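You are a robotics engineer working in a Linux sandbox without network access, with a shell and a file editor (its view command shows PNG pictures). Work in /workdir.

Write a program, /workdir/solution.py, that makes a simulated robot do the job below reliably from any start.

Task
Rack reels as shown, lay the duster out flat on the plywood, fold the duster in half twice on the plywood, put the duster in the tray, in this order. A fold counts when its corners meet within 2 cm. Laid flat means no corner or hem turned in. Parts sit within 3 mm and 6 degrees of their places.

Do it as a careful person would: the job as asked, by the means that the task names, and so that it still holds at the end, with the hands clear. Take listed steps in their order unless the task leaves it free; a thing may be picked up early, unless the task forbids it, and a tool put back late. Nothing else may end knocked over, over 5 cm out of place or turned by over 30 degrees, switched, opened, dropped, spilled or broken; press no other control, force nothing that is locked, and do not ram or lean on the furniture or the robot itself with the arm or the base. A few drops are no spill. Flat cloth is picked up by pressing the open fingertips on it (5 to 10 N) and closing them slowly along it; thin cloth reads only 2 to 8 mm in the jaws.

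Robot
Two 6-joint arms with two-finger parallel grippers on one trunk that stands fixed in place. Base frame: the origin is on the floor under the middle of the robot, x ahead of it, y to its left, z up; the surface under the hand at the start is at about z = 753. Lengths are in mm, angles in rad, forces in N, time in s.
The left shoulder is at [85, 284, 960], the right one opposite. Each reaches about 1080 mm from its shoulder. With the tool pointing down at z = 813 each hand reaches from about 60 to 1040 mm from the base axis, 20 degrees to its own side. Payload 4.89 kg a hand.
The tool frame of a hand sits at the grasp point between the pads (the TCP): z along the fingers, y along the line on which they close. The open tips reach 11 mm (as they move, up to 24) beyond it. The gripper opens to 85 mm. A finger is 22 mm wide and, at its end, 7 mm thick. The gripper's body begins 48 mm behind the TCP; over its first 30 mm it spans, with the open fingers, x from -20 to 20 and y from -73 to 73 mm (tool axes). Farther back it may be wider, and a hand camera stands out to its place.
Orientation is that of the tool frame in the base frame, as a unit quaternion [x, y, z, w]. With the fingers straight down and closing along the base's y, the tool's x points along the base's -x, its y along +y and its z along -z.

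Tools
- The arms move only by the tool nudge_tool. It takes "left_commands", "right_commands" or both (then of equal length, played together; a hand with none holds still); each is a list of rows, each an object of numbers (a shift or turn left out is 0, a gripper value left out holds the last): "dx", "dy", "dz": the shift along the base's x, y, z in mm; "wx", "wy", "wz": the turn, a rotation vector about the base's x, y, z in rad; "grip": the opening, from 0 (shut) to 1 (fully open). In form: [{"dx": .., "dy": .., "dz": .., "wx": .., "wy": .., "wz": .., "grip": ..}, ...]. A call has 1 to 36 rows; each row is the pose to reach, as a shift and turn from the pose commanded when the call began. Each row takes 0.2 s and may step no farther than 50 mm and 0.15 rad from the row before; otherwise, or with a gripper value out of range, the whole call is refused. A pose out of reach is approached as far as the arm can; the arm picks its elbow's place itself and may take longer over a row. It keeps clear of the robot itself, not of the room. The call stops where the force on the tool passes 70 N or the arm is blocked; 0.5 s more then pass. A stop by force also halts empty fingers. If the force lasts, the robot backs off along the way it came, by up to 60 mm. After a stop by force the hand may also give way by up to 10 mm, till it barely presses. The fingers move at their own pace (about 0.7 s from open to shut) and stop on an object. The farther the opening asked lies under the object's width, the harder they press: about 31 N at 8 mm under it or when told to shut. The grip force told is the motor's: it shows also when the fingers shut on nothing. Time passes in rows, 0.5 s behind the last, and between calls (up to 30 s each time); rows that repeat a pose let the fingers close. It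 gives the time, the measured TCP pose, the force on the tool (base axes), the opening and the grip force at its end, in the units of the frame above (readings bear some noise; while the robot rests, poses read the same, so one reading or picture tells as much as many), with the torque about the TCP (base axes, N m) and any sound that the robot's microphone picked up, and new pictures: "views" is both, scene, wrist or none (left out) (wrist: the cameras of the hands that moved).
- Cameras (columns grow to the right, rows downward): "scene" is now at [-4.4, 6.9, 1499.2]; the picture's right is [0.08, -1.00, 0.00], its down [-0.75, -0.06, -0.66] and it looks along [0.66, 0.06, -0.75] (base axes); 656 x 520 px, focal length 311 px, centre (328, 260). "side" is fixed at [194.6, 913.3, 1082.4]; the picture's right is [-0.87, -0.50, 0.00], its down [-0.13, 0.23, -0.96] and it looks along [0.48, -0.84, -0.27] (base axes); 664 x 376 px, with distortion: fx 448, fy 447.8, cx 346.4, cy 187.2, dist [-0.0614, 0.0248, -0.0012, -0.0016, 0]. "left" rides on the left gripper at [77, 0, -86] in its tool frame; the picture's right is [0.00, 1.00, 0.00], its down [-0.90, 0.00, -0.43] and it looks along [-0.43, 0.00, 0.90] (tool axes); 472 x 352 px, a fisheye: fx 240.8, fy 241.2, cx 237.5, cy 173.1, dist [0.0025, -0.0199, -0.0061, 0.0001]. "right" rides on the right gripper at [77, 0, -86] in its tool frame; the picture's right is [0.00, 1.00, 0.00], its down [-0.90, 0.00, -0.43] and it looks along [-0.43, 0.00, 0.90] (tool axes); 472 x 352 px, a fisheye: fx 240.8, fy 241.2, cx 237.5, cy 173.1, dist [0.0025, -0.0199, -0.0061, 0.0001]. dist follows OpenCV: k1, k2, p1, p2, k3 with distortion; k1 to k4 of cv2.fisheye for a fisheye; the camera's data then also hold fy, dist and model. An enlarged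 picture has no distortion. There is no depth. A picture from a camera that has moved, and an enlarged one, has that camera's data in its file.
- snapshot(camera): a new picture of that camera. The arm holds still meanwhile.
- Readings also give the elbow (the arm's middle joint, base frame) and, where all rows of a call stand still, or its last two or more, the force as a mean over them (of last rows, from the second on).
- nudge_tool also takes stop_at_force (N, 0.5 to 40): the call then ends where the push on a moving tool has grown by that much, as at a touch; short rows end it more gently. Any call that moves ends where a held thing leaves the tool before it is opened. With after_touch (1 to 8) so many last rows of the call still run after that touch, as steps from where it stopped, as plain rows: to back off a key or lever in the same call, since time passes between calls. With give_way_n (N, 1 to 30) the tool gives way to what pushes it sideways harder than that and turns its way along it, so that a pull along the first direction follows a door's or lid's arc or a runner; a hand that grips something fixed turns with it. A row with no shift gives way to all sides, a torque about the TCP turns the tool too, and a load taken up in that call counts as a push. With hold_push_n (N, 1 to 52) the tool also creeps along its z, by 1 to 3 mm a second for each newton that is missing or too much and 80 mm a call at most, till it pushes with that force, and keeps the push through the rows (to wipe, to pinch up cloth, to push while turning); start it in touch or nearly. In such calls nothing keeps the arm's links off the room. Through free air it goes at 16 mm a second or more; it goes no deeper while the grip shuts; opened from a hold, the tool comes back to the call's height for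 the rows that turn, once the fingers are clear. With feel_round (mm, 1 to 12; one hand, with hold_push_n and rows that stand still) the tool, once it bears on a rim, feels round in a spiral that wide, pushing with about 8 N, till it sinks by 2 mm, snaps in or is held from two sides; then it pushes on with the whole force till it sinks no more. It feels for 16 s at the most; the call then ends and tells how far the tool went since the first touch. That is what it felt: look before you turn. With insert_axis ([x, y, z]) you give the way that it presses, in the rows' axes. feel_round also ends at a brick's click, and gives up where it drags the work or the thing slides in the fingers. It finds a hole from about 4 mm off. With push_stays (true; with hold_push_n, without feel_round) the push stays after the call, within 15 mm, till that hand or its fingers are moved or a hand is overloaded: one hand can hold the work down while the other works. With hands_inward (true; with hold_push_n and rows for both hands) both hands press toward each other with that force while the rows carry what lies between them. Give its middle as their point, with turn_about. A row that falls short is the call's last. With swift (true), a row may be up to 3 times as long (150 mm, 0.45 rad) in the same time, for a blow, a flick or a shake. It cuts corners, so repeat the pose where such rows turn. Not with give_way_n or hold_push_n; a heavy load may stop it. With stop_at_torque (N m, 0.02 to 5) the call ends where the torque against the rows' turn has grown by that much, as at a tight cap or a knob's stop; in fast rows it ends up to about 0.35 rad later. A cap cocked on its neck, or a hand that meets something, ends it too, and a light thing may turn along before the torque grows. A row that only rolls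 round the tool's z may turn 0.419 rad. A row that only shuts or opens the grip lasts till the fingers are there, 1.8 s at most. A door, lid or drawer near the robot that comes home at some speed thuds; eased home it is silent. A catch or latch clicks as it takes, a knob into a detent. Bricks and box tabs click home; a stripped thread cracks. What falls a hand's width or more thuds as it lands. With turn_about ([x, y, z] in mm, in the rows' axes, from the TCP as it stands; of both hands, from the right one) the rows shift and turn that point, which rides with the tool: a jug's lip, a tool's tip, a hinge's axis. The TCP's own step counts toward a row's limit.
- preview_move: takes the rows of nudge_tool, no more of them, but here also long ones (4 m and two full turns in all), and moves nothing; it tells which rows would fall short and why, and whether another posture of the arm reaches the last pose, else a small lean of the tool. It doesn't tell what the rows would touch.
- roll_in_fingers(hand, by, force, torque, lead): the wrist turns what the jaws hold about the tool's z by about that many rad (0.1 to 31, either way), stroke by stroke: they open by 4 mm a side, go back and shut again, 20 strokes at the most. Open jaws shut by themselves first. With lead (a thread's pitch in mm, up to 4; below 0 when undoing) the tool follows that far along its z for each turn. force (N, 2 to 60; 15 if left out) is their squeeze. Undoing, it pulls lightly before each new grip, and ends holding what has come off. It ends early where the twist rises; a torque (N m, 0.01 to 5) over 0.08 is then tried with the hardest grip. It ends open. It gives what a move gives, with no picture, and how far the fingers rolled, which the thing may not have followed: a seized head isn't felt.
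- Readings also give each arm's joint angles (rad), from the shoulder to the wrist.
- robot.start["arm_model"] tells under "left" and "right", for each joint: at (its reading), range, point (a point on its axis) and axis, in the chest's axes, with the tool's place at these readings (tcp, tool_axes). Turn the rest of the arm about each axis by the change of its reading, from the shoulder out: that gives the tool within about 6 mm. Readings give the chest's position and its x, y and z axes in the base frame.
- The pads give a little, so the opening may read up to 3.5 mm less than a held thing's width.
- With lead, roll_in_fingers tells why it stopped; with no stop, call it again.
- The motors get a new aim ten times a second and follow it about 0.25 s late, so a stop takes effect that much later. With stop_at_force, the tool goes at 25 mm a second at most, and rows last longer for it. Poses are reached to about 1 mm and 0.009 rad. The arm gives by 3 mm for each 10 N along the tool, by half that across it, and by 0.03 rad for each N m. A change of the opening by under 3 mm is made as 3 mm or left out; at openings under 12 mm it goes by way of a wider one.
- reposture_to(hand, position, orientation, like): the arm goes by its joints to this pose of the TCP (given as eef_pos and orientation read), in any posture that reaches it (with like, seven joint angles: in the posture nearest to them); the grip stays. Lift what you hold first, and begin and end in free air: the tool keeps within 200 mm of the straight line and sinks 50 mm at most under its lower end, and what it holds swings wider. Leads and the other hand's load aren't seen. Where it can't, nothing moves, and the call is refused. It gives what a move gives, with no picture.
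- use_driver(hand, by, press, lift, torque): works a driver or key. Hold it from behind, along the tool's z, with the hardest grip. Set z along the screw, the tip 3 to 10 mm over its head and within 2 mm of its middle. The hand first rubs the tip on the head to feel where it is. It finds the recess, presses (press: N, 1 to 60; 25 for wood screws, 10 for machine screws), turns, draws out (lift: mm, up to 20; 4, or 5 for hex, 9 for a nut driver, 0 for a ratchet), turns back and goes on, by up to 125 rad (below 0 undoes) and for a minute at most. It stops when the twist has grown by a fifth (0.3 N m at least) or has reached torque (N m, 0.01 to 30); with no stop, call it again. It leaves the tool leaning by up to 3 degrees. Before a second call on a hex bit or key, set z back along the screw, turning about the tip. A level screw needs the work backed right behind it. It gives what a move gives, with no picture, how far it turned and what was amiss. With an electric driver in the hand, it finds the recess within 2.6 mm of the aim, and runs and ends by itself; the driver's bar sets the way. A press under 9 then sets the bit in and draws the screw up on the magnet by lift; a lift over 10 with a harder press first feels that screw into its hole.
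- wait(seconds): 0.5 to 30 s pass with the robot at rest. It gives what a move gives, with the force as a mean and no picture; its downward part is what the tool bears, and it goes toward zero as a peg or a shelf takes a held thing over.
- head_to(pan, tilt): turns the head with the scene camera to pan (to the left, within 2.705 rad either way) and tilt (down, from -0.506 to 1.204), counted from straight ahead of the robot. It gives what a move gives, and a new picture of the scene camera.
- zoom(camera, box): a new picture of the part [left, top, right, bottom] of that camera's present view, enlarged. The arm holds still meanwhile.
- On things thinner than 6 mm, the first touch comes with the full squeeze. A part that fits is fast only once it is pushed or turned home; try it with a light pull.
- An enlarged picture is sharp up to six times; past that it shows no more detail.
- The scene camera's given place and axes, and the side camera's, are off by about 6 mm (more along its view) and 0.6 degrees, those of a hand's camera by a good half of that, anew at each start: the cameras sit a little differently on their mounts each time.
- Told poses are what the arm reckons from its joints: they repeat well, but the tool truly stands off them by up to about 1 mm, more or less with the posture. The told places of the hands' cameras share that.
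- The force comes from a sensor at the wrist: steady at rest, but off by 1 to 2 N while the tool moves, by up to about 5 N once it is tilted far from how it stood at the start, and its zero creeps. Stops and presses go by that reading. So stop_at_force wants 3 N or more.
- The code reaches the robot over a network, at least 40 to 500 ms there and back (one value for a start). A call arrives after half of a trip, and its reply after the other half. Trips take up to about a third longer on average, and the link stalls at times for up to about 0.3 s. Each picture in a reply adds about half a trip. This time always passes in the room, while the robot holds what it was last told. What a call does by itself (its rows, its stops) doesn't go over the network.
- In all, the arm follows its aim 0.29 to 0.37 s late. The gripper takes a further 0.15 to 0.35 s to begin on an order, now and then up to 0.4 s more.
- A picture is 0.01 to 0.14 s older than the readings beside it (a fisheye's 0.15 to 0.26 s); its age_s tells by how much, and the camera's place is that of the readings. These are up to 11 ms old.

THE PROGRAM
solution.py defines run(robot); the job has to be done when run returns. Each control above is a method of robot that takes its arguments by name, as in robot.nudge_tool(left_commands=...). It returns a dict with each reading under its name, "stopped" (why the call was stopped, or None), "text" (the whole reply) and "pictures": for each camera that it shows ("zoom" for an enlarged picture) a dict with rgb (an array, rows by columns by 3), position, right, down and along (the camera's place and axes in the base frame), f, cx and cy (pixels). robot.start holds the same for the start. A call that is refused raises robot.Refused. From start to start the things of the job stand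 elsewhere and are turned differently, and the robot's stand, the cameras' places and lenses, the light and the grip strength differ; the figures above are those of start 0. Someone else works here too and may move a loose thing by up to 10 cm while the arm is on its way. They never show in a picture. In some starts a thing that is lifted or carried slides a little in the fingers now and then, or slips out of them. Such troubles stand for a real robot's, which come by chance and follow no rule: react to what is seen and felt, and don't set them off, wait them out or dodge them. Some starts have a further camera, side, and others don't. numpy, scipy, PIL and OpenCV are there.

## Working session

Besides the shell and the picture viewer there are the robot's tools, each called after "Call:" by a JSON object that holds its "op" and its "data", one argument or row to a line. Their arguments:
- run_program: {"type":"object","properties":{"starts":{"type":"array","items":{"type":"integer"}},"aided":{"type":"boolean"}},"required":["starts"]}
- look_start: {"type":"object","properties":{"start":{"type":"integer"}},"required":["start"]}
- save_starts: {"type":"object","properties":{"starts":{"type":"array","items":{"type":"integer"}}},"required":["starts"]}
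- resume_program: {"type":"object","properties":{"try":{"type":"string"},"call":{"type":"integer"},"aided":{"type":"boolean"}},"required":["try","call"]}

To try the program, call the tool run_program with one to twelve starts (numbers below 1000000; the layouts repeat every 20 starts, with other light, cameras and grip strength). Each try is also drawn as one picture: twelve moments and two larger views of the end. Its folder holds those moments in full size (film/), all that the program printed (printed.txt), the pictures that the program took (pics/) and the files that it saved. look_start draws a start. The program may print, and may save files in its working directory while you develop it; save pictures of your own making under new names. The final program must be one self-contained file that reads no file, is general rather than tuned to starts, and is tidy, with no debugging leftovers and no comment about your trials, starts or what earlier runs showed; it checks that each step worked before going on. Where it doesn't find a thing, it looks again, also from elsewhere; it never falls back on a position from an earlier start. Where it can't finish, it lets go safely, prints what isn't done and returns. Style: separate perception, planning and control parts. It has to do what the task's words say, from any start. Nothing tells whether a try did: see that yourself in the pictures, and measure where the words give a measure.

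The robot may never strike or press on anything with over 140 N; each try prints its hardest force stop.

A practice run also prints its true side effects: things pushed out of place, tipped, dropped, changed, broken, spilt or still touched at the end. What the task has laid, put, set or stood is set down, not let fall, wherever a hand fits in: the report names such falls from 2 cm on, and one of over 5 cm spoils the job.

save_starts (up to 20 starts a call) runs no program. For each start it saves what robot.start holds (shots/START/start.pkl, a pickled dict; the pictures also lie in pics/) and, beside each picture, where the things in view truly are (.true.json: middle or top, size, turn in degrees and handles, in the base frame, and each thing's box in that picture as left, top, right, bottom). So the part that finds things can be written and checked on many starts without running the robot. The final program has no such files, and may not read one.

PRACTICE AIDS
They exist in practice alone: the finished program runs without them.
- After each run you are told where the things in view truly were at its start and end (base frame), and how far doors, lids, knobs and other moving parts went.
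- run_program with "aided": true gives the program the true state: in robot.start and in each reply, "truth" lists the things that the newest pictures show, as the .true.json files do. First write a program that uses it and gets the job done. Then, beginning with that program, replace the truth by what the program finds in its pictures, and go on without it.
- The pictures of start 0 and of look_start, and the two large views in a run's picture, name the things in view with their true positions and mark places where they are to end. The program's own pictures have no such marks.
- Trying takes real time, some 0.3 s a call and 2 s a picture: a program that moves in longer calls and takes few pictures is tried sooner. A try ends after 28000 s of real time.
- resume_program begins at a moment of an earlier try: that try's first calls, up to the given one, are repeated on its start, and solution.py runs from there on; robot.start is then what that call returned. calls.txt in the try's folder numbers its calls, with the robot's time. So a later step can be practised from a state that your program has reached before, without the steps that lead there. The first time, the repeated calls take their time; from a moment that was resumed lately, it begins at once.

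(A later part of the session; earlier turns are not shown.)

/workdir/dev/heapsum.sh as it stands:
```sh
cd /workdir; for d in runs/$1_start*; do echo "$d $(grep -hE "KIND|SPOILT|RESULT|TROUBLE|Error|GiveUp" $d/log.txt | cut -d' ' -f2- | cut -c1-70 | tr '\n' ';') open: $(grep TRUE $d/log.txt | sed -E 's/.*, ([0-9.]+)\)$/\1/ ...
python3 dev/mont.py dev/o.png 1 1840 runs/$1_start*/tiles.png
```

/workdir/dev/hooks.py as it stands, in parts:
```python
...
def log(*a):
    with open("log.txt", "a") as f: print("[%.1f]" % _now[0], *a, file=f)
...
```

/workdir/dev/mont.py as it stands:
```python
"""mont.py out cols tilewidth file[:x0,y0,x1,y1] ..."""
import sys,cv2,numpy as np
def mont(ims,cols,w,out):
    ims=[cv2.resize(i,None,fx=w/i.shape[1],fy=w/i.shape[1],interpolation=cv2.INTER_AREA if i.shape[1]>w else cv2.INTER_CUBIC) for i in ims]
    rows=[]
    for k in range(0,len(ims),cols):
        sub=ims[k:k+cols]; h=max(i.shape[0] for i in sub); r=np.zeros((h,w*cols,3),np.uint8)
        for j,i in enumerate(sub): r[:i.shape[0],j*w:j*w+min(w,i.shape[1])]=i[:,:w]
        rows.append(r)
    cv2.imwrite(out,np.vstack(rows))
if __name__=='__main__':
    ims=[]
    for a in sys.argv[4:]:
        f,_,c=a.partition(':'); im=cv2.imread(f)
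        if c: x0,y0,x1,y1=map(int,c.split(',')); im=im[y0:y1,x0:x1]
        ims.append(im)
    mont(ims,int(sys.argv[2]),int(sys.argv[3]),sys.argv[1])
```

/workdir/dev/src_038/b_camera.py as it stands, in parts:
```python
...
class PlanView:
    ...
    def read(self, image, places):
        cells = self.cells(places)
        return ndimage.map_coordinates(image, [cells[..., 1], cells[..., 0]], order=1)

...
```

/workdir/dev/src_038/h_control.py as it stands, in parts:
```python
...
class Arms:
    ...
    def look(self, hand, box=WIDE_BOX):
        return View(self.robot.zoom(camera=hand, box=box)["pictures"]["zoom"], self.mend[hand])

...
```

Call:
{"op": "run_program", "data": {
  "starts": [0,3,6,9,10,12,13,14,17,19],
  "aided": true
}}

```text
start 0: the program ran to its end; ended at 241 s after 100 calls; force stops 0; side effects: none; picture: runs/039_start0/film.png
truly, at the start (base frame, mm): reel rack middle [814.0, 392.0, 795.0], turned 85.0 degrees; large red reel middle [680.0, 369.0, 762.0], turned -77.0 degrees; large green reel middle [678.0, 286.0, 762.0], turned -169.0 degrees; large blue reel middle [671.0, 478.0, 762.0], turned -104.0 degrees; medium red reel middle [599.0, 299.0, 762.0], turned -101.0 degrees; medium green reel middle [498.0, 451.0, 762.0], turned -20.0 degrees; medium blue reel middle [556.0, 372.0, 762.0], turned 31.0 degrees; small red reel middle [507.0, 516.0, 762.0], turned 79.0 degrees; small green reel middle [595.0, 459.0, 762.0], turned 118.0 degrees; small blue reel middle [480.0, 329.0, 762.0], turned -114.0 degrees; duster middle [712.0, 77.0, 771.0], its own corners [[668.0, 107.0, 756.0], [689.0, 0.0, 756.0], [818.0, -20.0, 758.0], [689.0, 206.0, 757.0]], 36% lying open; plywood top [655.0, 40.0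, 753.0], turned -90.0 degrees; tray top [578.0, -302.0, 754.0], turned -90.0 degrees; tray middle [578.0, -302.0, 765.0], turned -90.0 degrees
truly, at the end (base frame, mm): reel rack middle [814.0, 392.0, 795.0], turned 85.0 degrees; large red reel middle [680.0, 369.0, 762.0], turned -77.0 degrees; large green reel middle [678.0, 286.0, 762.0], turned -169.0 degrees; large blue reel middle [671.0, 478.0, 762.0], turned -104.0 degrees; medium red reel middle [599.0, 299.0, 762.0], turned -101.0 degrees; medium green reel middle [498.0, 451.0, 762.0], turned -20.0 degrees; medium blue reel middle [556.0, 372.0, 762.0], turned 31.0 degrees; small red reel middle [507.0, 516.0, 762.0], turned 79.0 degrees; small green reel middle [595.0, 459.0, 762.0], turned 118.0 degrees; small blue reel middle [480.0, 329.0, 762.0], turned -114.0 degrees; duster middle [566.0, -308.0, 766.0], its own corners [[492.0, -377.0, 777.0], [490.0, -378.0, 757.0], [490.0, -390.0, 761.0], [492.0, -388.0, 767.0]], 26% lying open; plywood top [655.0, 40.0, 753.0], turned -90.0 degrees; tray top [578.0, -302.0, 754.0], turned -90.0 degrees; tray middle [578.0, -302.0, 765.0], turned -90.0 degrees; plug middle [716.0, -445.0, 768.0], turned 67.0 degrees; wire coil middle [779.0, -448.0, 800.0], turned -83.0 degrees

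start 3: the program ran to its end; ended at 263 s after 101 calls; force stops 0; side effects: none; picture: runs/039_start3/film.png
truly, at the start (base frame, mm): reel rack middle [793.0, 406.0, 795.0], turned -85.0 degrees; large red reel middle [680.0, 416.0, 762.0], turned -90.0 degrees; large green reel middle [680.0, 336.0, 762.0], turned -110.0 degrees; large blue reel middle [694.0, 508.0, 762.0], turned -13.0 degrees; medium red reel middle [494.0, 351.0, 762.0], turned -160.0 degrees; medium green reel middle [560.0, 564.0, 762.0], turned 139.0 degrees; medium blue reel middle [588.0, 357.0, 762.0], turned 129.0 degrees; small red reel middle [476.0, 527.0, 762.0], turned -122.0 degrees; small green reel middle [506.0, 456.0, 762.0], turned -148.0 degrees; small blue reel middle [569.0, 488.0, 762.0], turned -174.0 degrees; duster middle [689.0, 13.0, 770.0], its own corners [[655.0, 57.0, 756.0], [635.0, -48.0, 756.0], [733.0, -119.0, 757.0], [728.0, 149.0, 757.0]], 37% lying open; plywood top [655.0, 40.0, 753.0], turned -90.0 degrees; tray top [569.0, -343.0, 754.0], turned -88.0 degrees; tray middle [569.0, -343.0, 765.0], turned -88.0 degrees
truly, at the end (base frame, mm): reel rack middle [793.0, 406.0, 795.0], turned -85.0 degrees; large red reel middle [680.0, 416.0, 762.0], turned -90.0 degrees; large green reel middle [680.0, 336.0, 762.0], turned -110.0 degrees; large blue reel middle [694.0, 508.0, 762.0], turned -13.0 degrees; medium red reel middle [494.0, 351.0, 762.0], turned -160.0 degrees; medium green reel middle [560.0, 564.0, 762.0], turned 139.0 degrees; medium blue reel middle [588.0, 357.0, 762.0], turned 129.0 degrees; small red reel middle [476.0, 527.0, 762.0], turned -122.0 degrees; small green reel middle [506.0, 456.0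, 762.0], turned -148.0 degrees; small blue reel middle [569.0, 488.0, 762.0], turned -174.0 degrees; duster middle [566.0, -349.0, 766.0], its own corners [[493.0, -425.0, 757.0], [496.0, -424.0, 780.0], [493.0, -431.0, 771.0], [507.0, -440.0, 757.0]], 26% lying open; plywood top [655.0, 40.0, 753.0], turned -90.0 degrees; tray top [569.0, -343.0, 754.0], turned -88.0 degrees; tray middle [569.0, -343.0, 765.0], turned -88.0 degrees; plug middle [716.0, -445.0, 768.0], turned 67.0 degrees; wire coil middle [779.0, -448.0, 800.0], turned -83.0 degrees

start 6: the program ran to its end; ended at 290 s after 106 calls; force stops 0; side effects: none; picture: runs/039_start6/film.png
truly, at the start (base frame, mm): reel rack middle [810.0, 194.0, 797.0], turned -98.0 degrees; large red reel middle [445.0, 281.0, 762.0], turned -31.0 degrees; large green reel middle [642.0, 168.0, 762.0], turned -92.0 degrees; large blue reel middle [598.0, 355.0, 762.0], turned 10.0 degrees; medium red reel middle [545.0, 127.0, 762.0], turned -144.0 degrees; medium green reel middle [692.0, 265.0, 762.0], turned 172.0 degrees; medium blue reel middle [545.0, 236.0, 762.0], turned -143.0 degrees; small red reel middle [490.0, 390.0, 762.0], turned 52.0 degrees; small green reel middle [724.0, 378.0, 762.0], turned -28.0 degrees; small blue reel middle [460.0, 171.0, 762.0], turned -57.0 degrees; duster middle [751.0, -142.0, 771.0], its own corners [[703.0, -99.0, 756.0], [703.0, -211.0, 756.0], [808.0, -257.0, 758.0], [763.0, -2.0, 762.0]], 36% lying open; plywood top [655.0, -110.0, 753.0], turned -90.0 degrees; tray top [578.0, -452.0, 754.0], turned -90.0 degrees; tray middle [578.0, -452.0, 765.0], turned -90.0 degrees; shard middle [808.0, -476.0, 757.0], turned 147.0 degrees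; shard middle [783.0, -516.0, 754.0], turned 168.0 degrees
truly, at the end (base frame, mm): reel rack middle [810.0, 194.0, 797.0], turned -98.0 degrees; large red reel middle [445.0, 281.0, 762.0], turned -31.0 degrees; large green reel middle [642.0, 168.0, 762.0], turned -92.0 degrees; large blue reel middle [598.0, 355.0, 762.0], turned 10.0 degrees; medium red reel middle [545.0, 127.0, 762.0], turned -144.0 degrees; medium green reel middle [692.0, 265.0, 762.0], turned 172.0 degrees; medium blue reel middle [545.0, 236.0, 762.0], turned -143.0 degrees; small red reel middle [490.0, 390.0, 762.0], turned 52.0 degrees; small green reel middle [724.0, 378.0, 762.0], turned -28.0 degrees; small blue reel middle [460.0, 171.0, 762.0], turned -57.0 degrees; duster middle [575.0, -448.0, 766.0], its own corners [[502.0, -522.0, 757.0], [505.0, -534.0, 759.0], [504.0, -532.0, 766.0], [505.0, -522.0, 776.0]], 26% lying open; plywood top [655.0, -110.0, 753.0], turned -90.0 degrees; tray top [578.0, -452.0, 754.0], turned -90.0 degrees; tray middle [578.0, -452.0, 765.0], turned -90.0 degrees; plug middle [716.0, -595.0, 768.0], turned 67.0 degrees; wire coil middle [778.0, -598.0, 800.0], turned -83.0 degrees

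start 9: the program ran to its end; ended at 391 s after 150 calls; force stops 0; side effects: none; picture: runs/039_start9/film.png
truly, at the start (base frame, mm): reel rack middle [771.0, 270.0, 795.0], turned 99.0 degrees; large red reel middle [666.0, 289.0, 762.0], turned -89.0 degrees; large green reel middle [630.0, 215.0, 762.0], turned -85.0 degrees; large blue reel middle [665.0, 391.0, 762.0], turned -104.0 degrees; medium red reel middle [551.0, 210.0, 762.0], turned -167.0 degrees; medium green reel middle [576.0, 380.0, 762.0], turned -90.0 degrees; medium blue reel middle [474.0, 438.0, 762.0], turned -160.0 degrees; small red reel middle [543.0, 441.0, 762.0], turned 73.0 degrees; small green reel middle [598.0, 285.0, 762.0], turned -49.0 degrees; small blue reel middle [485.0, 229.0, 762.0], turned -67.0 degrees; duster middle [637.0, -82.0, 771.0], its own corners [[573.0, -51.0, 756.0], [613.0, -161.0, 756.0], [718.0, -189.0, 756.0], [599.0, 39.0, 756.0]], 34% lying open; plywood top [655.0, -60.0, 753.0], turned -90.0 degrees; tray top [578.0, -402.0, 754.0], turned -90.0 degrees; tray middle [578.0, -402.0, 765.0], turned -90.0 degrees
truly, at the end (base frame, mm): reel rack middle [771.0, 270.0, 795.0], turned 99.0 degrees; large red reel middle [666.0, 289.0, 762.0], turned -89.0 degrees; large green reel middle [630.0, 215.0, 762.0], turned -85.0 degrees; large blue reel middle [665.0, 391.0, 762.0], turned -104.0 degrees; medium red reel middle [551.0, 210.0, 762.0], turned -167.0 degrees; medium green reel middle [576.0, 380.0, 762.0], turned -90.0 degrees; medium blue reel middle [474.0, 438.0, 762.0], turned -160.0 degrees; small red reel middle [543.0, 441.0, 762.0], turned 73.0 degrees; small green reel middle [598.0, 285.0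, 762.0], turned -49.0 degrees; small blue reel middle [485.0, 229.0, 762.0], turned -67.0 degrees; duster middle [571.0, -401.0, 766.0], its own corners [[496.0, -466.0, 786.0], [499.0, -483.0, 773.0], [500.0, -483.0, 767.0], [494.0, -473.0, 757.0]], 26% lying open; plywood top [655.0, -60.0, 753.0], turned -90.0 degrees; tray top [578.0, -402.0, 754.0], turned -90.0 degrees; tray middle [578.0, -402.0, 765.0], turned -90.0 degrees; plug middle [716.0, -545.0, 768.0], turned 67.0 degrees; wire coil middle [778.0, -548.0, 800.0], turned -83.0 degrees

start 10: the program ran to its end; ended at 233 s after 90 calls; force stops 0; side effects: none; picture: runs/039_start10/film.png
truly, at the start (base frame, mm): reel rack middle [863.0, 461.0, 795.0], turned -88.0 degrees; large red reel middle [715.0, 450.0, 762.0], turned 114.0 degrees; large green reel middle [730.0, 363.0, 762.0], turned -81.0 degrees; large blue reel middle [708.0, 530.0, 762.0], turned -90.0 degrees; medium red reel middle [640.0, 325.0, 762.0], turned 98.0 degrees; medium green reel middle [629.0, 515.0, 762.0], turned -86.0 degrees; medium blue reel middle [596.0, 403.0, 762.0], turned -126.0 degrees; small red reel middle [561.0, 504.0, 762.0], turned -135.0 degrees; small green reel middle [715.0, 596.0, 762.0], turned 148.0 degrees; small blue reel middle [506.0, 349.0, 762.0], turned -164.0 degrees; duster middle [697.0, 126.0, 770.0], its own corners [[642.0, 155.0, 756.0], [659.0, 43.0, 756.0], [787.0, 7.0, 756.0], [703.0, 269.0, 757.0]], 39% lying open; plywood top [705.0, 90.0, 753.0], turned -90.0 degrees; tray top [628.0, -252.0, 754.0], turned -90.0 degrees
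truly, at the end (base frame, mm): reel rack middle [863.0, 461.0, 795.0], turned -88.0 degrees; large red reel middle [715.0, 450.0, 762.0], turned 114.0 degrees; large green reel middle [730.0, 363.0, 762.0], turned -81.0 degrees; large blue reel middle [708.0, 530.0, 762.0], turned -90.0 degrees; medium red reel middle [640.0, 325.0, 762.0], turned 98.0 degrees; medium green reel middle [629.0, 515.0, 762.0], turned -86.0 degrees; medium blue reel middle [596.0, 403.0, 762.0], turned -126.0 degrees; small red reel middle [561.0, 504.0, 762.0], turned -135.0 degrees; small green reel middle [715.0, 596.0, 762.0], turned 148.0 degrees; small blue reel middle [506.0, 349.0, 762.0], turned -164.0 degrees; duster middle [619.0, -249.0, 767.0], its own corners [[550.0, -322.0, 775.0], [551.0, -325.0, 758.0], [550.0, -334.0, 764.0], [551.0, -334.0, 772.0]], 26% lying open; plywood top [705.0, 90.0, 753.0], turned -90.0 degrees; tray top [628.0, -252.0, 754.0], turned -90.0 degrees; tray middle [628.0, -252.0, 765.0], turned -90.0 degrees; plug middle [766.0, -395.0, 768.0], turned 67.0 degrees; wire coil middle [828.0, -398.0, 800.0], turned -83.0 degrees

start 12: the program ran to its end; ended at 515 s after 195 calls; force stops 0; side effects: none; picture: runs/039_start12/film.png
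truly, at the start (base frame, mm): reel rack middle [643.0, 253.0, 795.0], turned -92.0 degrees; large red reel middle [551.0, 244.0, 762.0], turned -79.0 degrees; large green reel middle [559.0, 163.0, 762.0], turned -95.0 degrees; large blue reel middle [494.0, 352.0, 762.0], turned -114.0 degrees; medium red reel middle [492.0, 152.0, 762.0], turned -90.0 degrees; medium green reel middle [742.0, 199.0, 762.0], turned 57.0 degrees; medium blue reel middle [442.0, 248.0, 762.0], turned 4.0 degrees; small red reel middle [363.0, 376.0, 762.0], turned -143.0 degrees; small green reel middle [372.0, 192.0, 762.0], turned -158.0 degrees; small blue reel middle [379.0, 278.0, 762.0], turned 115.0 degrees; duster middle [617.0, -72.0, 771.0], its own corners [[564.0, -53.0, 756.0], [607.0, -153.0, 758.0], [725.0, -149.0, 758.0], [580.0, 63.0, 757.0]], 37% lying open; plywood top [555.0, -110.0, 753.0], turned -90.0 degrees; tray top [478.0, -452.0, 754.0], turned -90.0 degrees; shard middle [708.0, -476.0, 757.0], turned 147.0 degrees; tray middle [478.0, -452.0, 765.0], turned -90.0 degrees; leaflet middle [891.0, 137.0, 883.0], turned -90.0 degrees
truly, at the end (base frame, mm): reel rack middle [643.0, 253.0, 795.0], turned -92.0 degrees; large red reel middle [551.0, 244.0, 762.0], turned -79.0 degrees; large green reel middle [559.0, 163.0, 762.0], turned -95.0 degrees; large blue reel middle [494.0, 352.0, 762.0], turned -114.0 degrees; medium red reel middle [492.0, 152.0, 762.0], turned -90.0 degrees; medium green reel middle [742.0, 199.0, 762.0], turned 57.0 degrees; medium blue reel middle [442.0, 248.0, 762.0], turned 4.0 degrees; small red reel middle [363.0, 376.0, 762.0], turned -143.0 degrees; small green reel middle [372.0, 192.0, 762.0], turned -158.0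 degrees; small blue reel middle [379.0, 278.0, 762.0], turned 115.0 degrees; duster middle [472.0, -448.0, 767.0], its own corners [[410.0, -524.0, 757.0], [401.0, -520.0, 780.0], [399.0, -533.0, 769.0], [405.0, -536.0, 765.0]], 26% lying open; plywood top [555.0, -110.0, 753.0], turned -90.0 degrees; tray top [478.0, -452.0, 754.0], turned -90.0 degrees; tray middle [478.0, -452.0, 765.0], turned -90.0 degrees; plug middle [616.0, -595.0, 768.0], turned 67.0 degrees; wire coil middle [678.0, -598.0, 800.0], turned -83.0 degrees

start 13: the program ran to its end; ended at 351 s after 129 calls; force stops 0; side effects: none; picture: runs/039_start13/film.png
truly, at the start (base frame, mm): reel rack middle [804.0, 438.0, 795.0], turned -90.0 degrees; large red reel middle [624.0, 399.0, 762.0], turned 102.0 degrees; large green reel middle [531.0, 352.0, 762.0], turned -171.0 degrees; large blue reel middle [712.0, 412.0, 762.0], turned -160.0 degrees; medium red reel middle [544.0, 585.0, 762.0], turned 88.0 degrees; medium green reel middle [551.0, 512.0, 762.0], turned 55.0 degrees; medium blue reel middle [884.0, 401.0, 762.0], turned -116.0 degrees; small red reel middle [693.0, 570.0, 762.0], turned 137.0 degrees; small green reel middle [556.0, 434.0, 762.0], turned -77.0 degrees; small blue reel middle [698.0, 322.0, 762.0], turned 85.0 degrees; duster middle [778.0, 54.0, 771.0], its own corners [[737.0, 102.0, 756.0], [729.0, -10.0, 756.0], [833.0, -74.0, 757.0], [814.0, 189.0, 757.0]], 37% lying open; plywood top [705.0, 90.0, 753.0], turned -90.0 degrees; tray top [624.0, -263.0, 754.0], turned -90.0 degrees; tray middle [624.0, -263.0, 765.0], turned -90.0 degrees
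truly, at the end (base frame, mm): reel rack middle [804.0, 438.0, 795.0], turned -90.0 degrees; large red reel middle [624.0, 399.0, 762.0], turned 102.0 degrees; large green reel middle [531.0, 352.0, 762.0], turned -171.0 degrees; large blue reel middle [712.0, 412.0, 762.0], turned -160.0 degrees; medium red reel middle [544.0, 585.0, 762.0], turned 88.0 degrees; medium green reel middle [551.0, 512.0, 762.0], turned 55.0 degrees; medium blue reel middle [884.0, 401.0, 762.0], turned -116.0 degrees; small red reel middle [693.0, 570.0, 762.0], turned 137.0 degrees; small green reel middle [556.0, 434.0, 762.0], turned -77.0 degrees; small blue reel middle [698.0, 322.0, 762.0], turned 85.0 degrees; duster middle [618.0, -262.0, 766.0], its own corners [[549.0, -349.0, 763.0], [548.0, -346.0, 769.0], [546.0, -334.0, 781.0], [543.0, -337.0, 759.0]], 27% lying open; plywood top [705.0, 90.0, 753.0], turned -90.0 degrees; tray top [624.0, -263.0, 754.0], turned -90.0 degrees; tray middle [624.0, -263.0, 765.0], turned -90.0 degrees; plug middle [766.0, -395.0, 768.0], turned 67.0 degrees; wire coil middle [828.0, -398.0, 800.0], turned -83.0 degrees

start 14: the program ran to its end; ended at 698 s after 251 calls; force stops 0; side effects: none; picture: runs/039_start14/film.png
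truly, at the start (base frame, mm): reel rack middle [826.0, 459.0, 795.0], turned -100.0 degrees; large red reel middle [666.0, 438.0, 762.0], turned -87.0 degrees; large green reel middle [698.0, 357.0, 762.0], turned -75.0 degrees; large blue reel middle [717.0, 519.0, 762.0], turned -155.0 degrees; medium red reel middle [575.0, 397.0, 762.0], turned -139.0 degrees; medium green reel middle [495.0, 509.0, 762.0], turned 120.0 degrees; medium blue reel middle [572.0, 506.0, 762.0], turned -89.0 degrees; small red reel middle [588.0, 582.0, 762.0], turned 26.0 degrees; small green reel middle [681.0, 604.0, 762.0], turned 141.0 degrees; small blue reel middle [483.0, 384.0, 762.0], turned 151.0 degrees; duster middle [667.0, 120.0, 771.0], its own corners [[623.0, 152.0, 756.0], [636.0, 44.0, 756.0], [753.0, 13.0, 757.0], [655.0, 258.0, 757.0]], 36% lying open; plywood top [655.0, 90.0, 753.0], turned -90.0 degrees; tray top [567.0, -266.0, 754.0], turned -91.0 degrees; tray middle [567.0, -266.0, 765.0], turned -91.0 degrees; shard middle [808.0, -276.0, 757.0], turned 147.0 degrees
truly, at the end (base frame, mm): reel rack middle [826.0, 459.0, 795.0], turned -100.0 degrees; large red reel middle [666.0, 438.0, 762.0], turned -87.0 degrees; large green reel middle [698.0, 357.0, 762.0], turned -75.0 degrees; large blue reel middle [717.0, 519.0, 762.0], turned -155.0 degrees; medium red reel middle [575.0, 397.0, 762.0], turned -139.0 degrees; medium green reel middle [495.0, 509.0, 762.0], turned 120.0 degrees; medium blue reel middle [572.0, 506.0, 762.0], turned -89.0 degrees; small red reel middle [588.0, 582.0, 762.0], turned 26.0 degrees; small green reel middle [681.0, 604.0, 762.0], turned 141.0 degrees; small blue reel middle [483.0, 384.0, 762.0], turned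 151.0 degrees; duster middle [567.0, -248.0, 767.0], its own corners [[487.0, -343.0, 757.0], [499.0, -122.0, 773.0], [484.0, -328.0, 770.0], [483.0, -343.0, 762.0]], 33% lying open; plywood top [655.0, 90.0, 753.0], turned -90.0 degrees; tray top [567.0, -266.0, 754.0], turned -91.0 degrees; tray middle [567.0, -266.0, 765.0], turned -91.0 degrees; plug middle [716.0, -395.0, 768.0], turned 67.0 degrees; wire coil middle [779.0, -398.0, 800.0], turned -83.0 degrees

start 17: the program ran to its end; ended at 173 s after 71 calls; force stops 0; side effects: none; picture: runs/039_start17/film.png
truly, at the start (base frame, mm): reel rack middle [837.0, 322.0, 795.0], turned 109.0 degrees; large red reel middle [720.0, 301.0, 762.0], turned -97.0 degrees; large green reel middle [508.0, 197.0, 762.0], turned -84.0 degrees; large blue reel middle [708.0, 380.0, 762.0], turned -90.0 degrees; medium red reel middle [610.0, 301.0, 762.0], turned -64.0 degrees; medium green reel middle [564.0, 420.0, 762.0], turned 102.0 degrees; medium blue reel middle [646.0, 226.0, 762.0], turned 2.0 degrees; small red reel middle [533.0, 307.0, 762.0], turned 29.0 degrees; small green reel middle [635.0, 410.0, 762.0], turned 102.0 degrees; small blue reel middle [584.0, 168.0, 762.0], turned -114.0 degrees; duster middle [682.0, -31.0, 770.0], its own corners [[636.0, 3.0, 756.0], [642.0, -105.0, 756.0], [764.0, -141.0, 758.0], [687.0, 111.0, 757.0]], 37% lying open; plywood top [705.0, -60.0, 753.0], turned -90.0 degrees; tray top [616.0, -411.0, 754.0], turned -92.0 degrees; tray middle [616.0, -411.0, 765.0], turned -92.0 degrees
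truly, at the end (base frame, mm): reel rack middle [837.0, 322.0, 795.0], turned 109.0 degrees; large red reel middle [720.0, 301.0, 762.0], turned -97.0 degrees; large green reel middle [508.0, 197.0, 762.0], turned -84.0 degrees; large blue reel middle [708.0, 380.0, 762.0], turned -90.0 degrees; medium red reel middle [610.0, 301.0, 762.0], turned -64.0 degrees; medium green reel middle [564.0, 420.0, 762.0], turned 102.0 degrees; medium blue reel middle [646.0, 226.0, 762.0], turned 2.0 degrees; small red reel middle [533.0, 307.0, 762.0], turned 29.0 degrees; small green reel middle [635.0, 410.0, 762.0], turned 102.0 degrees; small blue reel middle [584.0, 168.0, 762.0], turned -114.0 degrees; duster middle [604.0, -407.0, 767.0], its own corners [[532.0, -475.0, 775.0], [531.0, -478.0, 757.0], [527.0, -487.0, 763.0], [531.0, -488.0, 771.0]], 26% lying open; plywood top [705.0, -60.0, 753.0], turned -90.0 degrees; tray top [616.0, -411.0, 754.0], turned -92.0 degrees; tray middle [616.0, -411.0, 765.0], turned -92.0 degrees; plug middle [766.0, -545.0, 768.0], turned 67.0 degrees; wire coil middle [828.0, -548.0, 800.0], turned -83.0 degrees

start 19: the program ran to its end; ended at 158 s after 63 calls; force stops 0; side effects: none; picture: runs/039_start19/film.png
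truly, at the start (base frame, mm): reel rack middle [755.0, 395.0, 795.0], turned -90.0 degrees; large red reel middle [841.0, 418.0, 762.0], turned -98.0 degrees; large green reel middle [611.0, 336.0, 762.0], turned -98.0 degrees; large blue reel middle [563.0, 465.0, 762.0], turned -85.0 degrees; medium red reel middle [481.0, 275.0, 762.0], turned 120.0 degrees; medium green reel middle [462.0, 403.0, 762.0], turned -61.0 degrees; medium blue reel middle [647.0, 455.0, 762.0], turned -38.0 degrees; small red reel middle [707.0, 546.0, 762.0], turned -112.0 degrees; small green reel middle [488.0, 339.0, 762.0], turned 97.0 degrees; small blue reel middle [458.0, 519.0, 762.0], turned -146.0 degrees; duster middle [719.0, 60.0, 773.0], its own corners [[660.0, 93.0, 756.0], [690.0, -15.0, 756.0], [820.0, -32.0, 758.0], [664.0, 177.0, 756.0]], 33% lying open; plywood top [655.0, 40.0, 753.0], turned -90.0 degrees; tray top [561.0, -308.0, 754.0], turned -89.0 degrees; tray middle [561.0, -308.0, 765.0], turned -89.0 degrees; shard middle [808.0, -326.0, 757.0], turned 147.0 degrees; shard middle [783.0, -366.0, 754.0], turned 168.0 degrees
truly, at the end (base frame, mm): reel rack middle [755.0, 395.0, 795.0], turned -90.0 degrees; large red reel middle [841.0, 418.0, 762.0], turned -98.0 degrees; large green reel middle [611.0, 336.0, 762.0], turned -98.0 degrees; large blue reel middle [563.0, 465.0, 762.0], turned -85.0 degrees; medium red reel middle [481.0, 275.0, 762.0], turned 120.0 degrees; medium green reel middle [462.0, 403.0, 762.0], turned -61.0 degrees; medium blue reel middle [647.0, 455.0, 762.0], turned -38.0 degrees; small red reel middle [707.0, 546.0, 762.0], turned -112.0 degrees; small green reel middle [488.0, 339.0, 762.0], turned 97.0 degrees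; small blue reel middle [458.0, 519.0, 762.0], turned -146.0 degrees; duster middle [567.0, -292.0, 765.0], its own corners [[516.0, -364.0, 773.0], [475.0, -373.0, 760.0], [482.0, -386.0, 766.0], [525.0, -369.0, 770.0]], 30% lying open; plywood top [655.0, 40.0, 753.0], turned -90.0 degrees; tray top [561.0, -308.0, 754.0], turned -89.0 degrees; tray middle [561.0, -308.0, 765.0], turned -89.0 degrees; plug middle [716.0, -445.0, 768.0], turned 67.0 degrees; relay middle [736.0, -564.0, 767.0], turned 0.0 degrees
```

```bash
cd /workdir && bash dev/heapsum.sh 039 | cut -c1-420; for s in 19 14; do echo == $s; sed -n '/SPOILT/,$p' runs/039_start$s/log.txt | grep -E "TRUE|look.*True|closed|TROUBLE" | cut -c1-210 | tail -16; done
```

```text
runs/039_start0 KIND B;SPOILT 28 0;RESULT B 4 4 max 13; open: 0.36 0.35 0.44 0.87 1.0 0.52 0.27 0.26 
runs/039_start10 KIND B;SPOILT 29 0;RESULT B 3 4 max 12; open: 0.39 0.39 0.99 1.0 0.51 0.26 0.26 
runs/039_start12 KIND D;SPOILT 47 3;RESULT D 8 4 max 16; open: 0.37 0.99 0.51 0.28 0.47 0.34 0.38 0.47 0.51 0.82 1.0 1.0 0.52 0.27 0.26 
runs/039_start13 KIND D;SPOILT 46 3;RESULT D 4 4 max 15; open: 0.37 0.99 0.52 0.3 0.48 0.38 0.87 1.0 0.51 0.27 0.27 
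runs/039_start14 KIND A;SPOILT 30 0;GiveUp the duster is out of reach;RESULT A 17 0 max 222; open: 0.36 0.38 0.76 0.77 0.79 0.79 0.49 0.84 0.88 0.87 0.87 0.86 0.88 0.88 0.9 0.98 0.99 0.5 0.27 0.33 
runs/039_start17 KIND B;SPOILT 28 0;RESULT B 2 4 max 13; open: 0.37 0.4 1.0 0.52 0.26 0.26 
runs/039_start19 KIND D;SPOILT 46 3;GiveUp the duster is out of reach;RESULT D 2 0 max 50; open: 0.33 1.0 0.52 0.29 0.3 
runs/039_start3 KIND A;SPOILT 30 0;RESULT A 4 4 max 21; open: 0.37 0.54 0.45 0.48 0.97 0.51 0.27 0.26 
runs/039_start6 KIND C;SPOILT 37 0;RESULT C 4 4 max 12; open: 0.36 0.99 0.61 0.6 0.58 0.99 0.52 0.27 0.26 
runs/039_start9 KIND D;SPOILT 46 0;RESULT D 7 4 max 17; open: 0.34 0.99 0.53 0.3 0.29 0.68 0.98 0.99 1.0 1.0 0.52 0.27 0.26 
== 19
[137.9] closed {'right': 5.9}
[152.5] TRUE 3 ([[516, -364, 773], [475, -373, 760], [482, -386, 766], [525, -369, 770]], 785.0, 0.3)
== 14
[523.6] TRUE 0 ([[734, -75, 763], [580, -110, 756], [493, 159, 759], [802, 219, 756]], 781.0, 0.88)
[536.2] closed {'left': 4.4, 'right': 4.7}
[555.0] TRUE 0 ([[739, -74, 762], [577, -150, 753], [495, 151, 759], [802, 217, 756]], 784.0, 0.9)
[567.8] closed {'left': 2.9, 'right': 4.7}
[586.6] TRUE 0 ([[872, -81, 756], [573, -123, 753], [493, 158, 759], [802, 218, 756]], 764.0, 0.98)
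[601.3] closed {'left': 4.4, 'right': 5.7}
[620.2] TRUE 0 ([[806, -93, 756], [491, -95, 756], [492, 222, 759], [805, 214, 756]], 762.0, 0.99)
[620.2] look 1 area 1.017 sides [315.2 312.8 299.3 309. ] diag [438.2 435.7] [[493, 221], [492, -94], [805, -87], [802, 212]] True
[630.9] closed {'left': 4.7, 'right': 5.2}
[641.5] TRUE 1 ([[488, -95, 768], [485, -95, 756], [488, 221, 758], [490, 213, 776]], 776.0, 0.5)
[641.5] look 2 area 0.507 sides [311.  148.6 321.6 151. ] diag [349.8 350. ] [[487, 216], [488, -95], [636, -100], [638, 222]] True
[650.6] closed {'left': 6.8}
[659.7] TRUE 2 ([[487, -94, 762], [485, -93, 756], [484, -83, 774], [481, -97, 765]], 790.0, 0.27)
[659.7] look 3 area 0.248 sides [153.2 151.7 146.1 148.8] diag [211.4 212.7] [[485, 60], [480, -93], [632, -92], [634, 54]] True
[677.5] closed {'right': 6.8}
[692.4] TRUE 3 ([[487, -343, 757], [499, -122, 773], [484, -328, 770], [483, -343, 762]], 794.0, 0.33)
```

```bash
cd /workdir && python3 - <<'E'
import glob,re,ast,numpy as np
for d in sorted(glob.glob('runs/03[3569]_start*')):
    try: L=open(d+'/log.txt').read().split('\n')
    except: continue
    idx=[i for i,l in enumerate(L) if '] tray (' in l]
    for i in idx:
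        pre=[l for l in L[:i] if 'TRUE' in l][-1]; look=[l for l in L[:i] if 'look 3' in l][-1]
        cl=[l for l in L[i:] if 'closed' in l][:1]; pr=[l for l in L[i:] if 'pressed' in l][:1]; post=[l for l in L[i:] if 'TRUE' in l][:1]
        C=np.array(ast.literal_eval(pre.split(' ',3)[3])[0]); K=np.array(ast.literal_eval(look[look.index('[['):look.index(']]')+2]))
        o=np.argsort(C[:,2])
        s=''
        if post:
            D=np.array(ast.literal_eval(post[0].split(' ',3)[3])[0]); s='after %.0f'%max(np.hypot(*(a-b)[:2]) for a in D for b in D)
        print(d[5:],(C[o,:2]-K[1]).tolist(),C[o,2],'before %.0f'%max(np.hypot(*(a-b)[:2]) for a in C for b in C),cl[0].split(':')[1] if cl else '',pr[0].split(',')[-1] if pr else '',s)
E
```

```text
035_start21 [[-3, 4], [2, -2], [-2, -3], [1, 8]] [757 762 767 773] before 11  9.0}  0.9])} after 12
035_start23 [[-1, 1], [2, -1], [0, -2], [-3, 11]] [757 762 772 773] before 13  9.2}  0.9])} after 14
035_start25 [[-5, 4], [-1, -2], [-1, -3], [0, 8]] [758 762 771 775] before 11  8.5}  1.4])} after 13
035_start26 [[-4, 2], [1, -4], [-2, -4], [-1, 7]] [757 762 772 776] before 11  8.3}  1.1])} after 14
035_start28 [[-2, 5], [4, -5], [-1, -3], [3, 6]] [757 761 768 774] before 12  8.1}  0.8])} after 19
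035_start29 [[-1, 0], [3, -4], [-3, -2], [-1, 7]] [757 762 770 774] before 12  7.5}  1. ])} after 14
035_start30 [[-2, 4], [2, -2], [-1, -3], [0, 8]] [757 762 767 774] before 11  7.6}  1.5])} after 14
035_start31 [[1, 1], [6, -1], [-2, -3], [-2, 10]] [757 762 767 772] before 14  7.8}  1.2])} after 15
035_start32 [[-1, 4], [3, -3], [-1, 0], [1, 11]] [757 762 768 774] before 14  7.5}  1. ])} after 16
035_start35 [[0, 7], [3, 1], [0, 0], [4, 12]] [756 762 767 773] before 13  7.5}  1.2])} after 14
035_start36 [[-1, 8], [5, 1], [-1, -1], [2, 9]] [757 762 768 773] before 10  8.0}  1.7])} after 17
035_start38 [[-3, 2], [1, -3], [-2, -3], [-2, 8]] [757 762 768 775] before 11  8.0}  1. ])} after 14
036_start29 [[1, 2], [4, -3], [-3, -2], [-2, 8]] [757 762 767 774] before 13  8.2}  1.2])} after 14
039_start0 [[-5, 1], [1, -4], [-5, -2], [-3, 7]] [757 762 769 776] before 12  8.5}  0.9])} after 13
039_start10 [[0, 3], [3, -1], [-2, -2], [0, 9]] [757 762 769 773] before 11  8.1}  1.5])} after 12
039_start12 [[-2, -1], [1, -4], [32, 13], [27, 26]] [758 768 771 772] before 40  5.4}  1.7])} after 277
039_start12 [[7, 1], [8, -5], [0, -3], [4, 7]] [756 762 767 778] before 13  7.5}  1.7])} after 16
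039_start13 [[-6, 1], [-1, -5], [30, 6], [32, 18]] [758 768 769 773] before 42  5.3}  1.7])} after 310
039_start13 [[1, 0], [8, -5], [0, -4], [-2, 7]] [759 761 765 777] before 16  8.1}  2.1])} after 15
039_start14 [[5, 0], [7, -1], [1, -4], [4, 10]] [756 762 765 774] before 14  6.8}  1.3])} after 222
039_start17 [[-3, 3], [0, -1], [-3, -2], [-1, 9]] [756 762 768 773] before 11  7.7}  1.2])} after 13
039_start19 [[-2, -2], [0, -6], [28, 4], [28, 16]] [758 767 768 773] before 36  5.9}  1.3])} after 50
039_start3 [[2, -3], [9, -10], [-3, -2], [1, 2]] [756 760 770 779] before 14  7.7}  1.5])} after 21
039_start6 [[3, 1], [5, -3], [-2, -5], [1, 5]] [757 762 768 774] before 10  8.0}  1.7])} after 12
039_start9 [[2, -2], [6, -3], [-1, -4], [-2, 10]] [756 764 769 782] before 15  8.9}  1.2])} after 17
```

```bash
cd /workdir && ls runs/039_start14/pics | tail -8; cat dev/mont.py; tail -12 runs/039_start14/moves.txt | cut -c1-200
```

```text
282_zoom.json
282_zoom.png
288_right.json
288_right.png
292_zoom.json
292_zoom.png
294_zoom.json
294_zoom.png
"""mont.py out cols tilewidth file[:x0,y0,x1,y1] ..."""
import sys,cv2,numpy as np
def mont(ims,cols,w,out):
    ims=[cv2.resize(i,None,fx=w/i.shape[1],fy=w/i.shape[1],interpolation=cv2.INTER_AREA if i.shape[1]>w else cv2.INTER_CUBIC) for i in ims]
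    rows=[]
    for k in range(0,len(ims),cols):
        sub=ims[k:k+cols]; h=max(i.shape[0] for i in sub); r=np.zeros((h,w*cols,3),np.uint8)
        for j,i in enumerate(sub): r[:i.shape[0],j*w:j*w+min(w,i.shape[1])]=i[:,:w]
        rows.append(r)
    cv2.imwrite(out,np.vstack(rows))
if __name__=='__main__':
    ims=[]
    for a in sys.argv[4:]:
        f,_,c=a.partition(':'); im=cv2.imread(f)
        if c: x0,y0,x1,y1=map(int,c.split(',')); im=im[y0:y1,x0:x1]
        ims.append(im)
    mont(ims,int(sys.argv[2]),int(sys.argv[3]),sys.argv[1])
234 [659.7] {'left_commands': 9, 'right_commands': 9} | l [ 532.3  -17.5 1093.8] F[0.9 0.1 0.2] gap 85.3 gf 0.1 | r [ 449.9 -480.  1080.3] F[ 0.   0.7 -0.2] gap 85.3 gf 0.0 
236 [663.4] {'left_commands': 12, 'right_commands': 12} | l [ 449.9  480.  1080.2] F[0.8 1.1 0.1] gap 85.3 gf 0.1 | r [ 450.2 -480.  1080. ] F[ 0.7  1.  -0.1] gap 85.3 gf 0.1 
238 [667.2] {'left_commands': 9, 'right_commands': 9} | l [ 450.2  480.  1079.6] F[0.6 0.5 0.4] gap 85.3 gf 0.0 | r [ 537.9 -249.  1063.3] F[ 0.4  0.6 -0.1] gap 85.3 gf 0.1 
240 [669.9] {'left_commands': 8, 'right_commands': 8} | l [ 449.9  480.1 1079.9] F[0.4 0.5 0.2] gap 85.3 gf 0.1 | r [483.6 -88.9 895.8] F[-0.2  0.1 -0.1] gap 50.4 gf 0.2 
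241 [671.5] {'right_commands': 4} | r [485.4 -88.5 793.9] F[ 0.   0.7 -0.1] gap 50.4 gf 0.0 
242 [673.6] {'right_commands': 7, 'hold_push_n': 7} | r [487.9 -85.9 781.3] F[-1.7 -0.9  5.5] gap 50.4 gf 1.1 
243 [677.5] {'right_commands': 11, 'hold_push_n': 7} | r [493.1 -79.9 782.4] F[-1.5 -0.1  6.6] gap 6.8 gf 33.3 
244 [682.8] {'right_commands': 23} | r [ 627.8 -202.5 1019.3] F[-0.1  0.7 -1. ] gap 6.5 gf 33.0 
246 [687.4] {'right_commands': 18} | r [ 513.9 -314.3  808.4] F[ 1.   1.2 -0.2] gap 6.5 gf 32.0 
247 [689.8] {'right_commands': 8} | r [ 492.7 -333.8  862. ] F[ 0.6  0.9 -1.2] gap 31.7 gf 0.0 
248 [692.4] {'left_commands': 9, 'right_commands': 9} | l [ 450.   480.  1079.9] F[0.4 0.2 0.1] gap 85.3 gf 0.0 | r [ 534.4 -263.7 1093.9] F[ 0.6  0.4 -0.7] gap 85.3 gf 0.0 
250 [697.5] {'left_commands': 18, 'right_commands': 18} | l [ 537.2 -233.2 1094.2] F[0.  0.5 0.4] gap 85.3 gf 0.1 | r [ 450.3 -480.3 1080.4] F[ 0.4  1.  -0.5] gap 85.3 gf 0.0 
```

```bash
cd /workdir && sed -n '/SPOILT/,$p' runs/039_start14/log.txt | grep -E "TRUE|corners" | sed -E 's/array//g; s/ +/ /g' | cut -c1-250 | sed -n '13,26p'; python3 - <<'E'
import glob,re,numpy as np
for st in (1,2,3,4):
    R=[]
    for d in sorted(glob.glob('runs/03[3569]_start*')):
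        try: L=open(d+'/log.txt').read().split('\n')
        except: continue
        for i,l in enumerate(L):
            if f'look {st} ' in l and l.endswith('True'):
                v=[float(x) for x in re.findall(r'[\d.]+',l[l.index('area'):l.index('[[')])]
                pre=[k for k in L[:i] if 'TRUE' in k][-1]; C=np.array(eval(pre.split(' ',3)[3])[0])
                m=max(np.hypot(*(a-b)[:2]) for a in C for b in C)
                if st>=3 and m>22: print(d,st,v,round(m))
                else: R.append(v)
    R=np.array(R); print(st,len(R),'\n min',R.min(0),'\n max',R.max(0),'\n mean',R.mean(0).round(2),'\n sd',R.std(0).round(3))
E
```

```text
[320.8] corners [(([499.8, 148.8]), 0.66), (([809.4, 217. ]), 0.99), (([812.5, -95.7]), 1.89), (([ 647.4, -143.8]), 3.44)] [(np.False_, 3.0, 1), (np.False_, 4.5, -1)]
[357.6] TRUE 0 ([[734, -79, 761], [588, -150, 753], [497, 143, 759], [803, 220, 756]], 779.0, 0.88)
[359.8] corners [(([497.2, 143.5]), 0.72), (([ 808.7, -101. ]), 1.15), (([801.3, 218.2]), 1.29), (([ 582.9, -149. ]), 1.88)] [(True, 2.5, 1), (False, 3.9, -1)]
[389.1] TRUE 0 ([[732, -75, 762], [590, -150, 753], [499, 147, 759], [807, 222, 758]], 780.0, 0.87)
[391.2] corners [(([498.6, 148.1]), 0.68), (([803.7, 221.1]), 0.92), (([809.1, -97. ]), 1.26), (([ 584.6, -144.3]), 1.61)] [(True, 2.2, 1), (False, 4.0, -1)]
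[420.4] TRUE 0 ([[731, -75, 761], [594, -150, 753], [499, 143, 759], [805, 219, 759]], 781.0, 0.87)
[422.4] corners [(([498.5, 143.1]), 0.67), (([803.2, 217.7]), 0.83), (([ 811.3, -102.7]), 1.02), (([ 588.3, -147.6]), 1.55)] [(True, 1.9, 1), (False, 3.8, -1)]
[451.7] TRUE 0 ([[727, -72, 761], [589, -120, 756], [496, 153, 759], [805, 223, 757]], 778.0, 0.86)
[453.7] corners [(([493.9, 153.6]), 0.73), (([803.4, 221.3]), 0.86), (([805.2, -89.7]), 2.01), (([ 572.2, -128.7]), 2.38), (([ 625.1, -141.7]), 3.44)] [(np.False_, 2.9, 1), (np.False_, 4.6, -1)]
[490.6] TRUE 0 ([[741, -82, 762], [585, -150, 753], [494, 141, 759], [801, 220, 758]], 779.0, 0.88)
[492.6] corners [(([799.6, 218.5]), 0.56), (([492.8, 142.1]), 0.67), (([816.3, -94.5]), 0.76), (([ 579.3, -150. ]), 1.81)] [(True, 1.3, 1), (False, 3.6, -1)]
[523.6] TRUE 0 ([[734, -75, 763], [580, -110, 756], [493, 159, 759], [802, 219, 756]], 781.0, 0.88)
[525.6] corners [(([491.1, 159.2]), 0.71), (([805.2, -92.2]), 0.74), (([803. , 217.9]), 0.94), (([ 560.4, -123. ]), 2.17), (([ 613. , -140.3]), 3.38)] [(True, 1.6, 1), (np.False_, 3.4, -1), (False, 3.6, -1), (np.False_, 4.5, 1)]
[555.0] TRUE 0 ([[739, -74, 762], [577, -150, 753], [495, 151, 759], [802, 217, 756]], 784.0, 0.9)
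1 30 
 min [  1.003 305.2   307.9   298.6   308.2   435.1   435.7  ] 
 max [  1.038 319.1   315.    313.7   316.    444.5   446.7  ] 
 mean [  1.03 314.51 311.98 308.27 311.94 440.3  441.23] 
 sd [0.007 2.771 1.524 3.367 1.981 2.117 2.2  ]
2 26 
 min [  0.506 303.9   144.4   314.2   150.    345.5   347.2  ] 
 max [  0.519 318.8   152.8   321.6   154.    349.8   354.8  ] 
 mean [  0.51 314.47 147.55 317.66 151.88 347.96 351.45] 
 sd [3.000e-03 3.711e+00 2.757e+00 1.684e+00 1.036e+00 1.175e+00 2.318e+00]
runs/039_start12 3 [0.273, 157.1, 144.3, 162.4, 152.5, 213.4, 222.5] 40
runs/039_start13 3 [0.274, 154.4, 141.7, 162.3, 152.1, 209.1, 222.5] 42
runs/039_start19 3 [0.272, 154.2, 143.9, 161.0, 152.5, 210.5, 221.9] 36
3 22 
 min [  0.244 146.7   146.9   137.8   148.7   210.3   209.8  ] 
 max [  0.252 156.8   152.    148.    154.3   215.1   215.3  ] 
 mean [  0.25 154.04 149.72 145.84 151.67 212.55 212.53] 
 sd [2.000e-03 2.270e+00 1.584e+00 1.945e+00 1.518e+00 1.384e+00 1.433e+00]
4 21 
 min [  0.259 152.5   151.7   141.3   150.    213.2   213.6  ] 
 max [  0.273 166.1   161.5   152.1   155.6   221.9   223.1  ] 
 mean [  0.26 160.97 156.26 145.33 152.82 217.47 217.38] 
 sd [0.004 2.561 2.72  2.621 1.455 2.347 2.097]
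```

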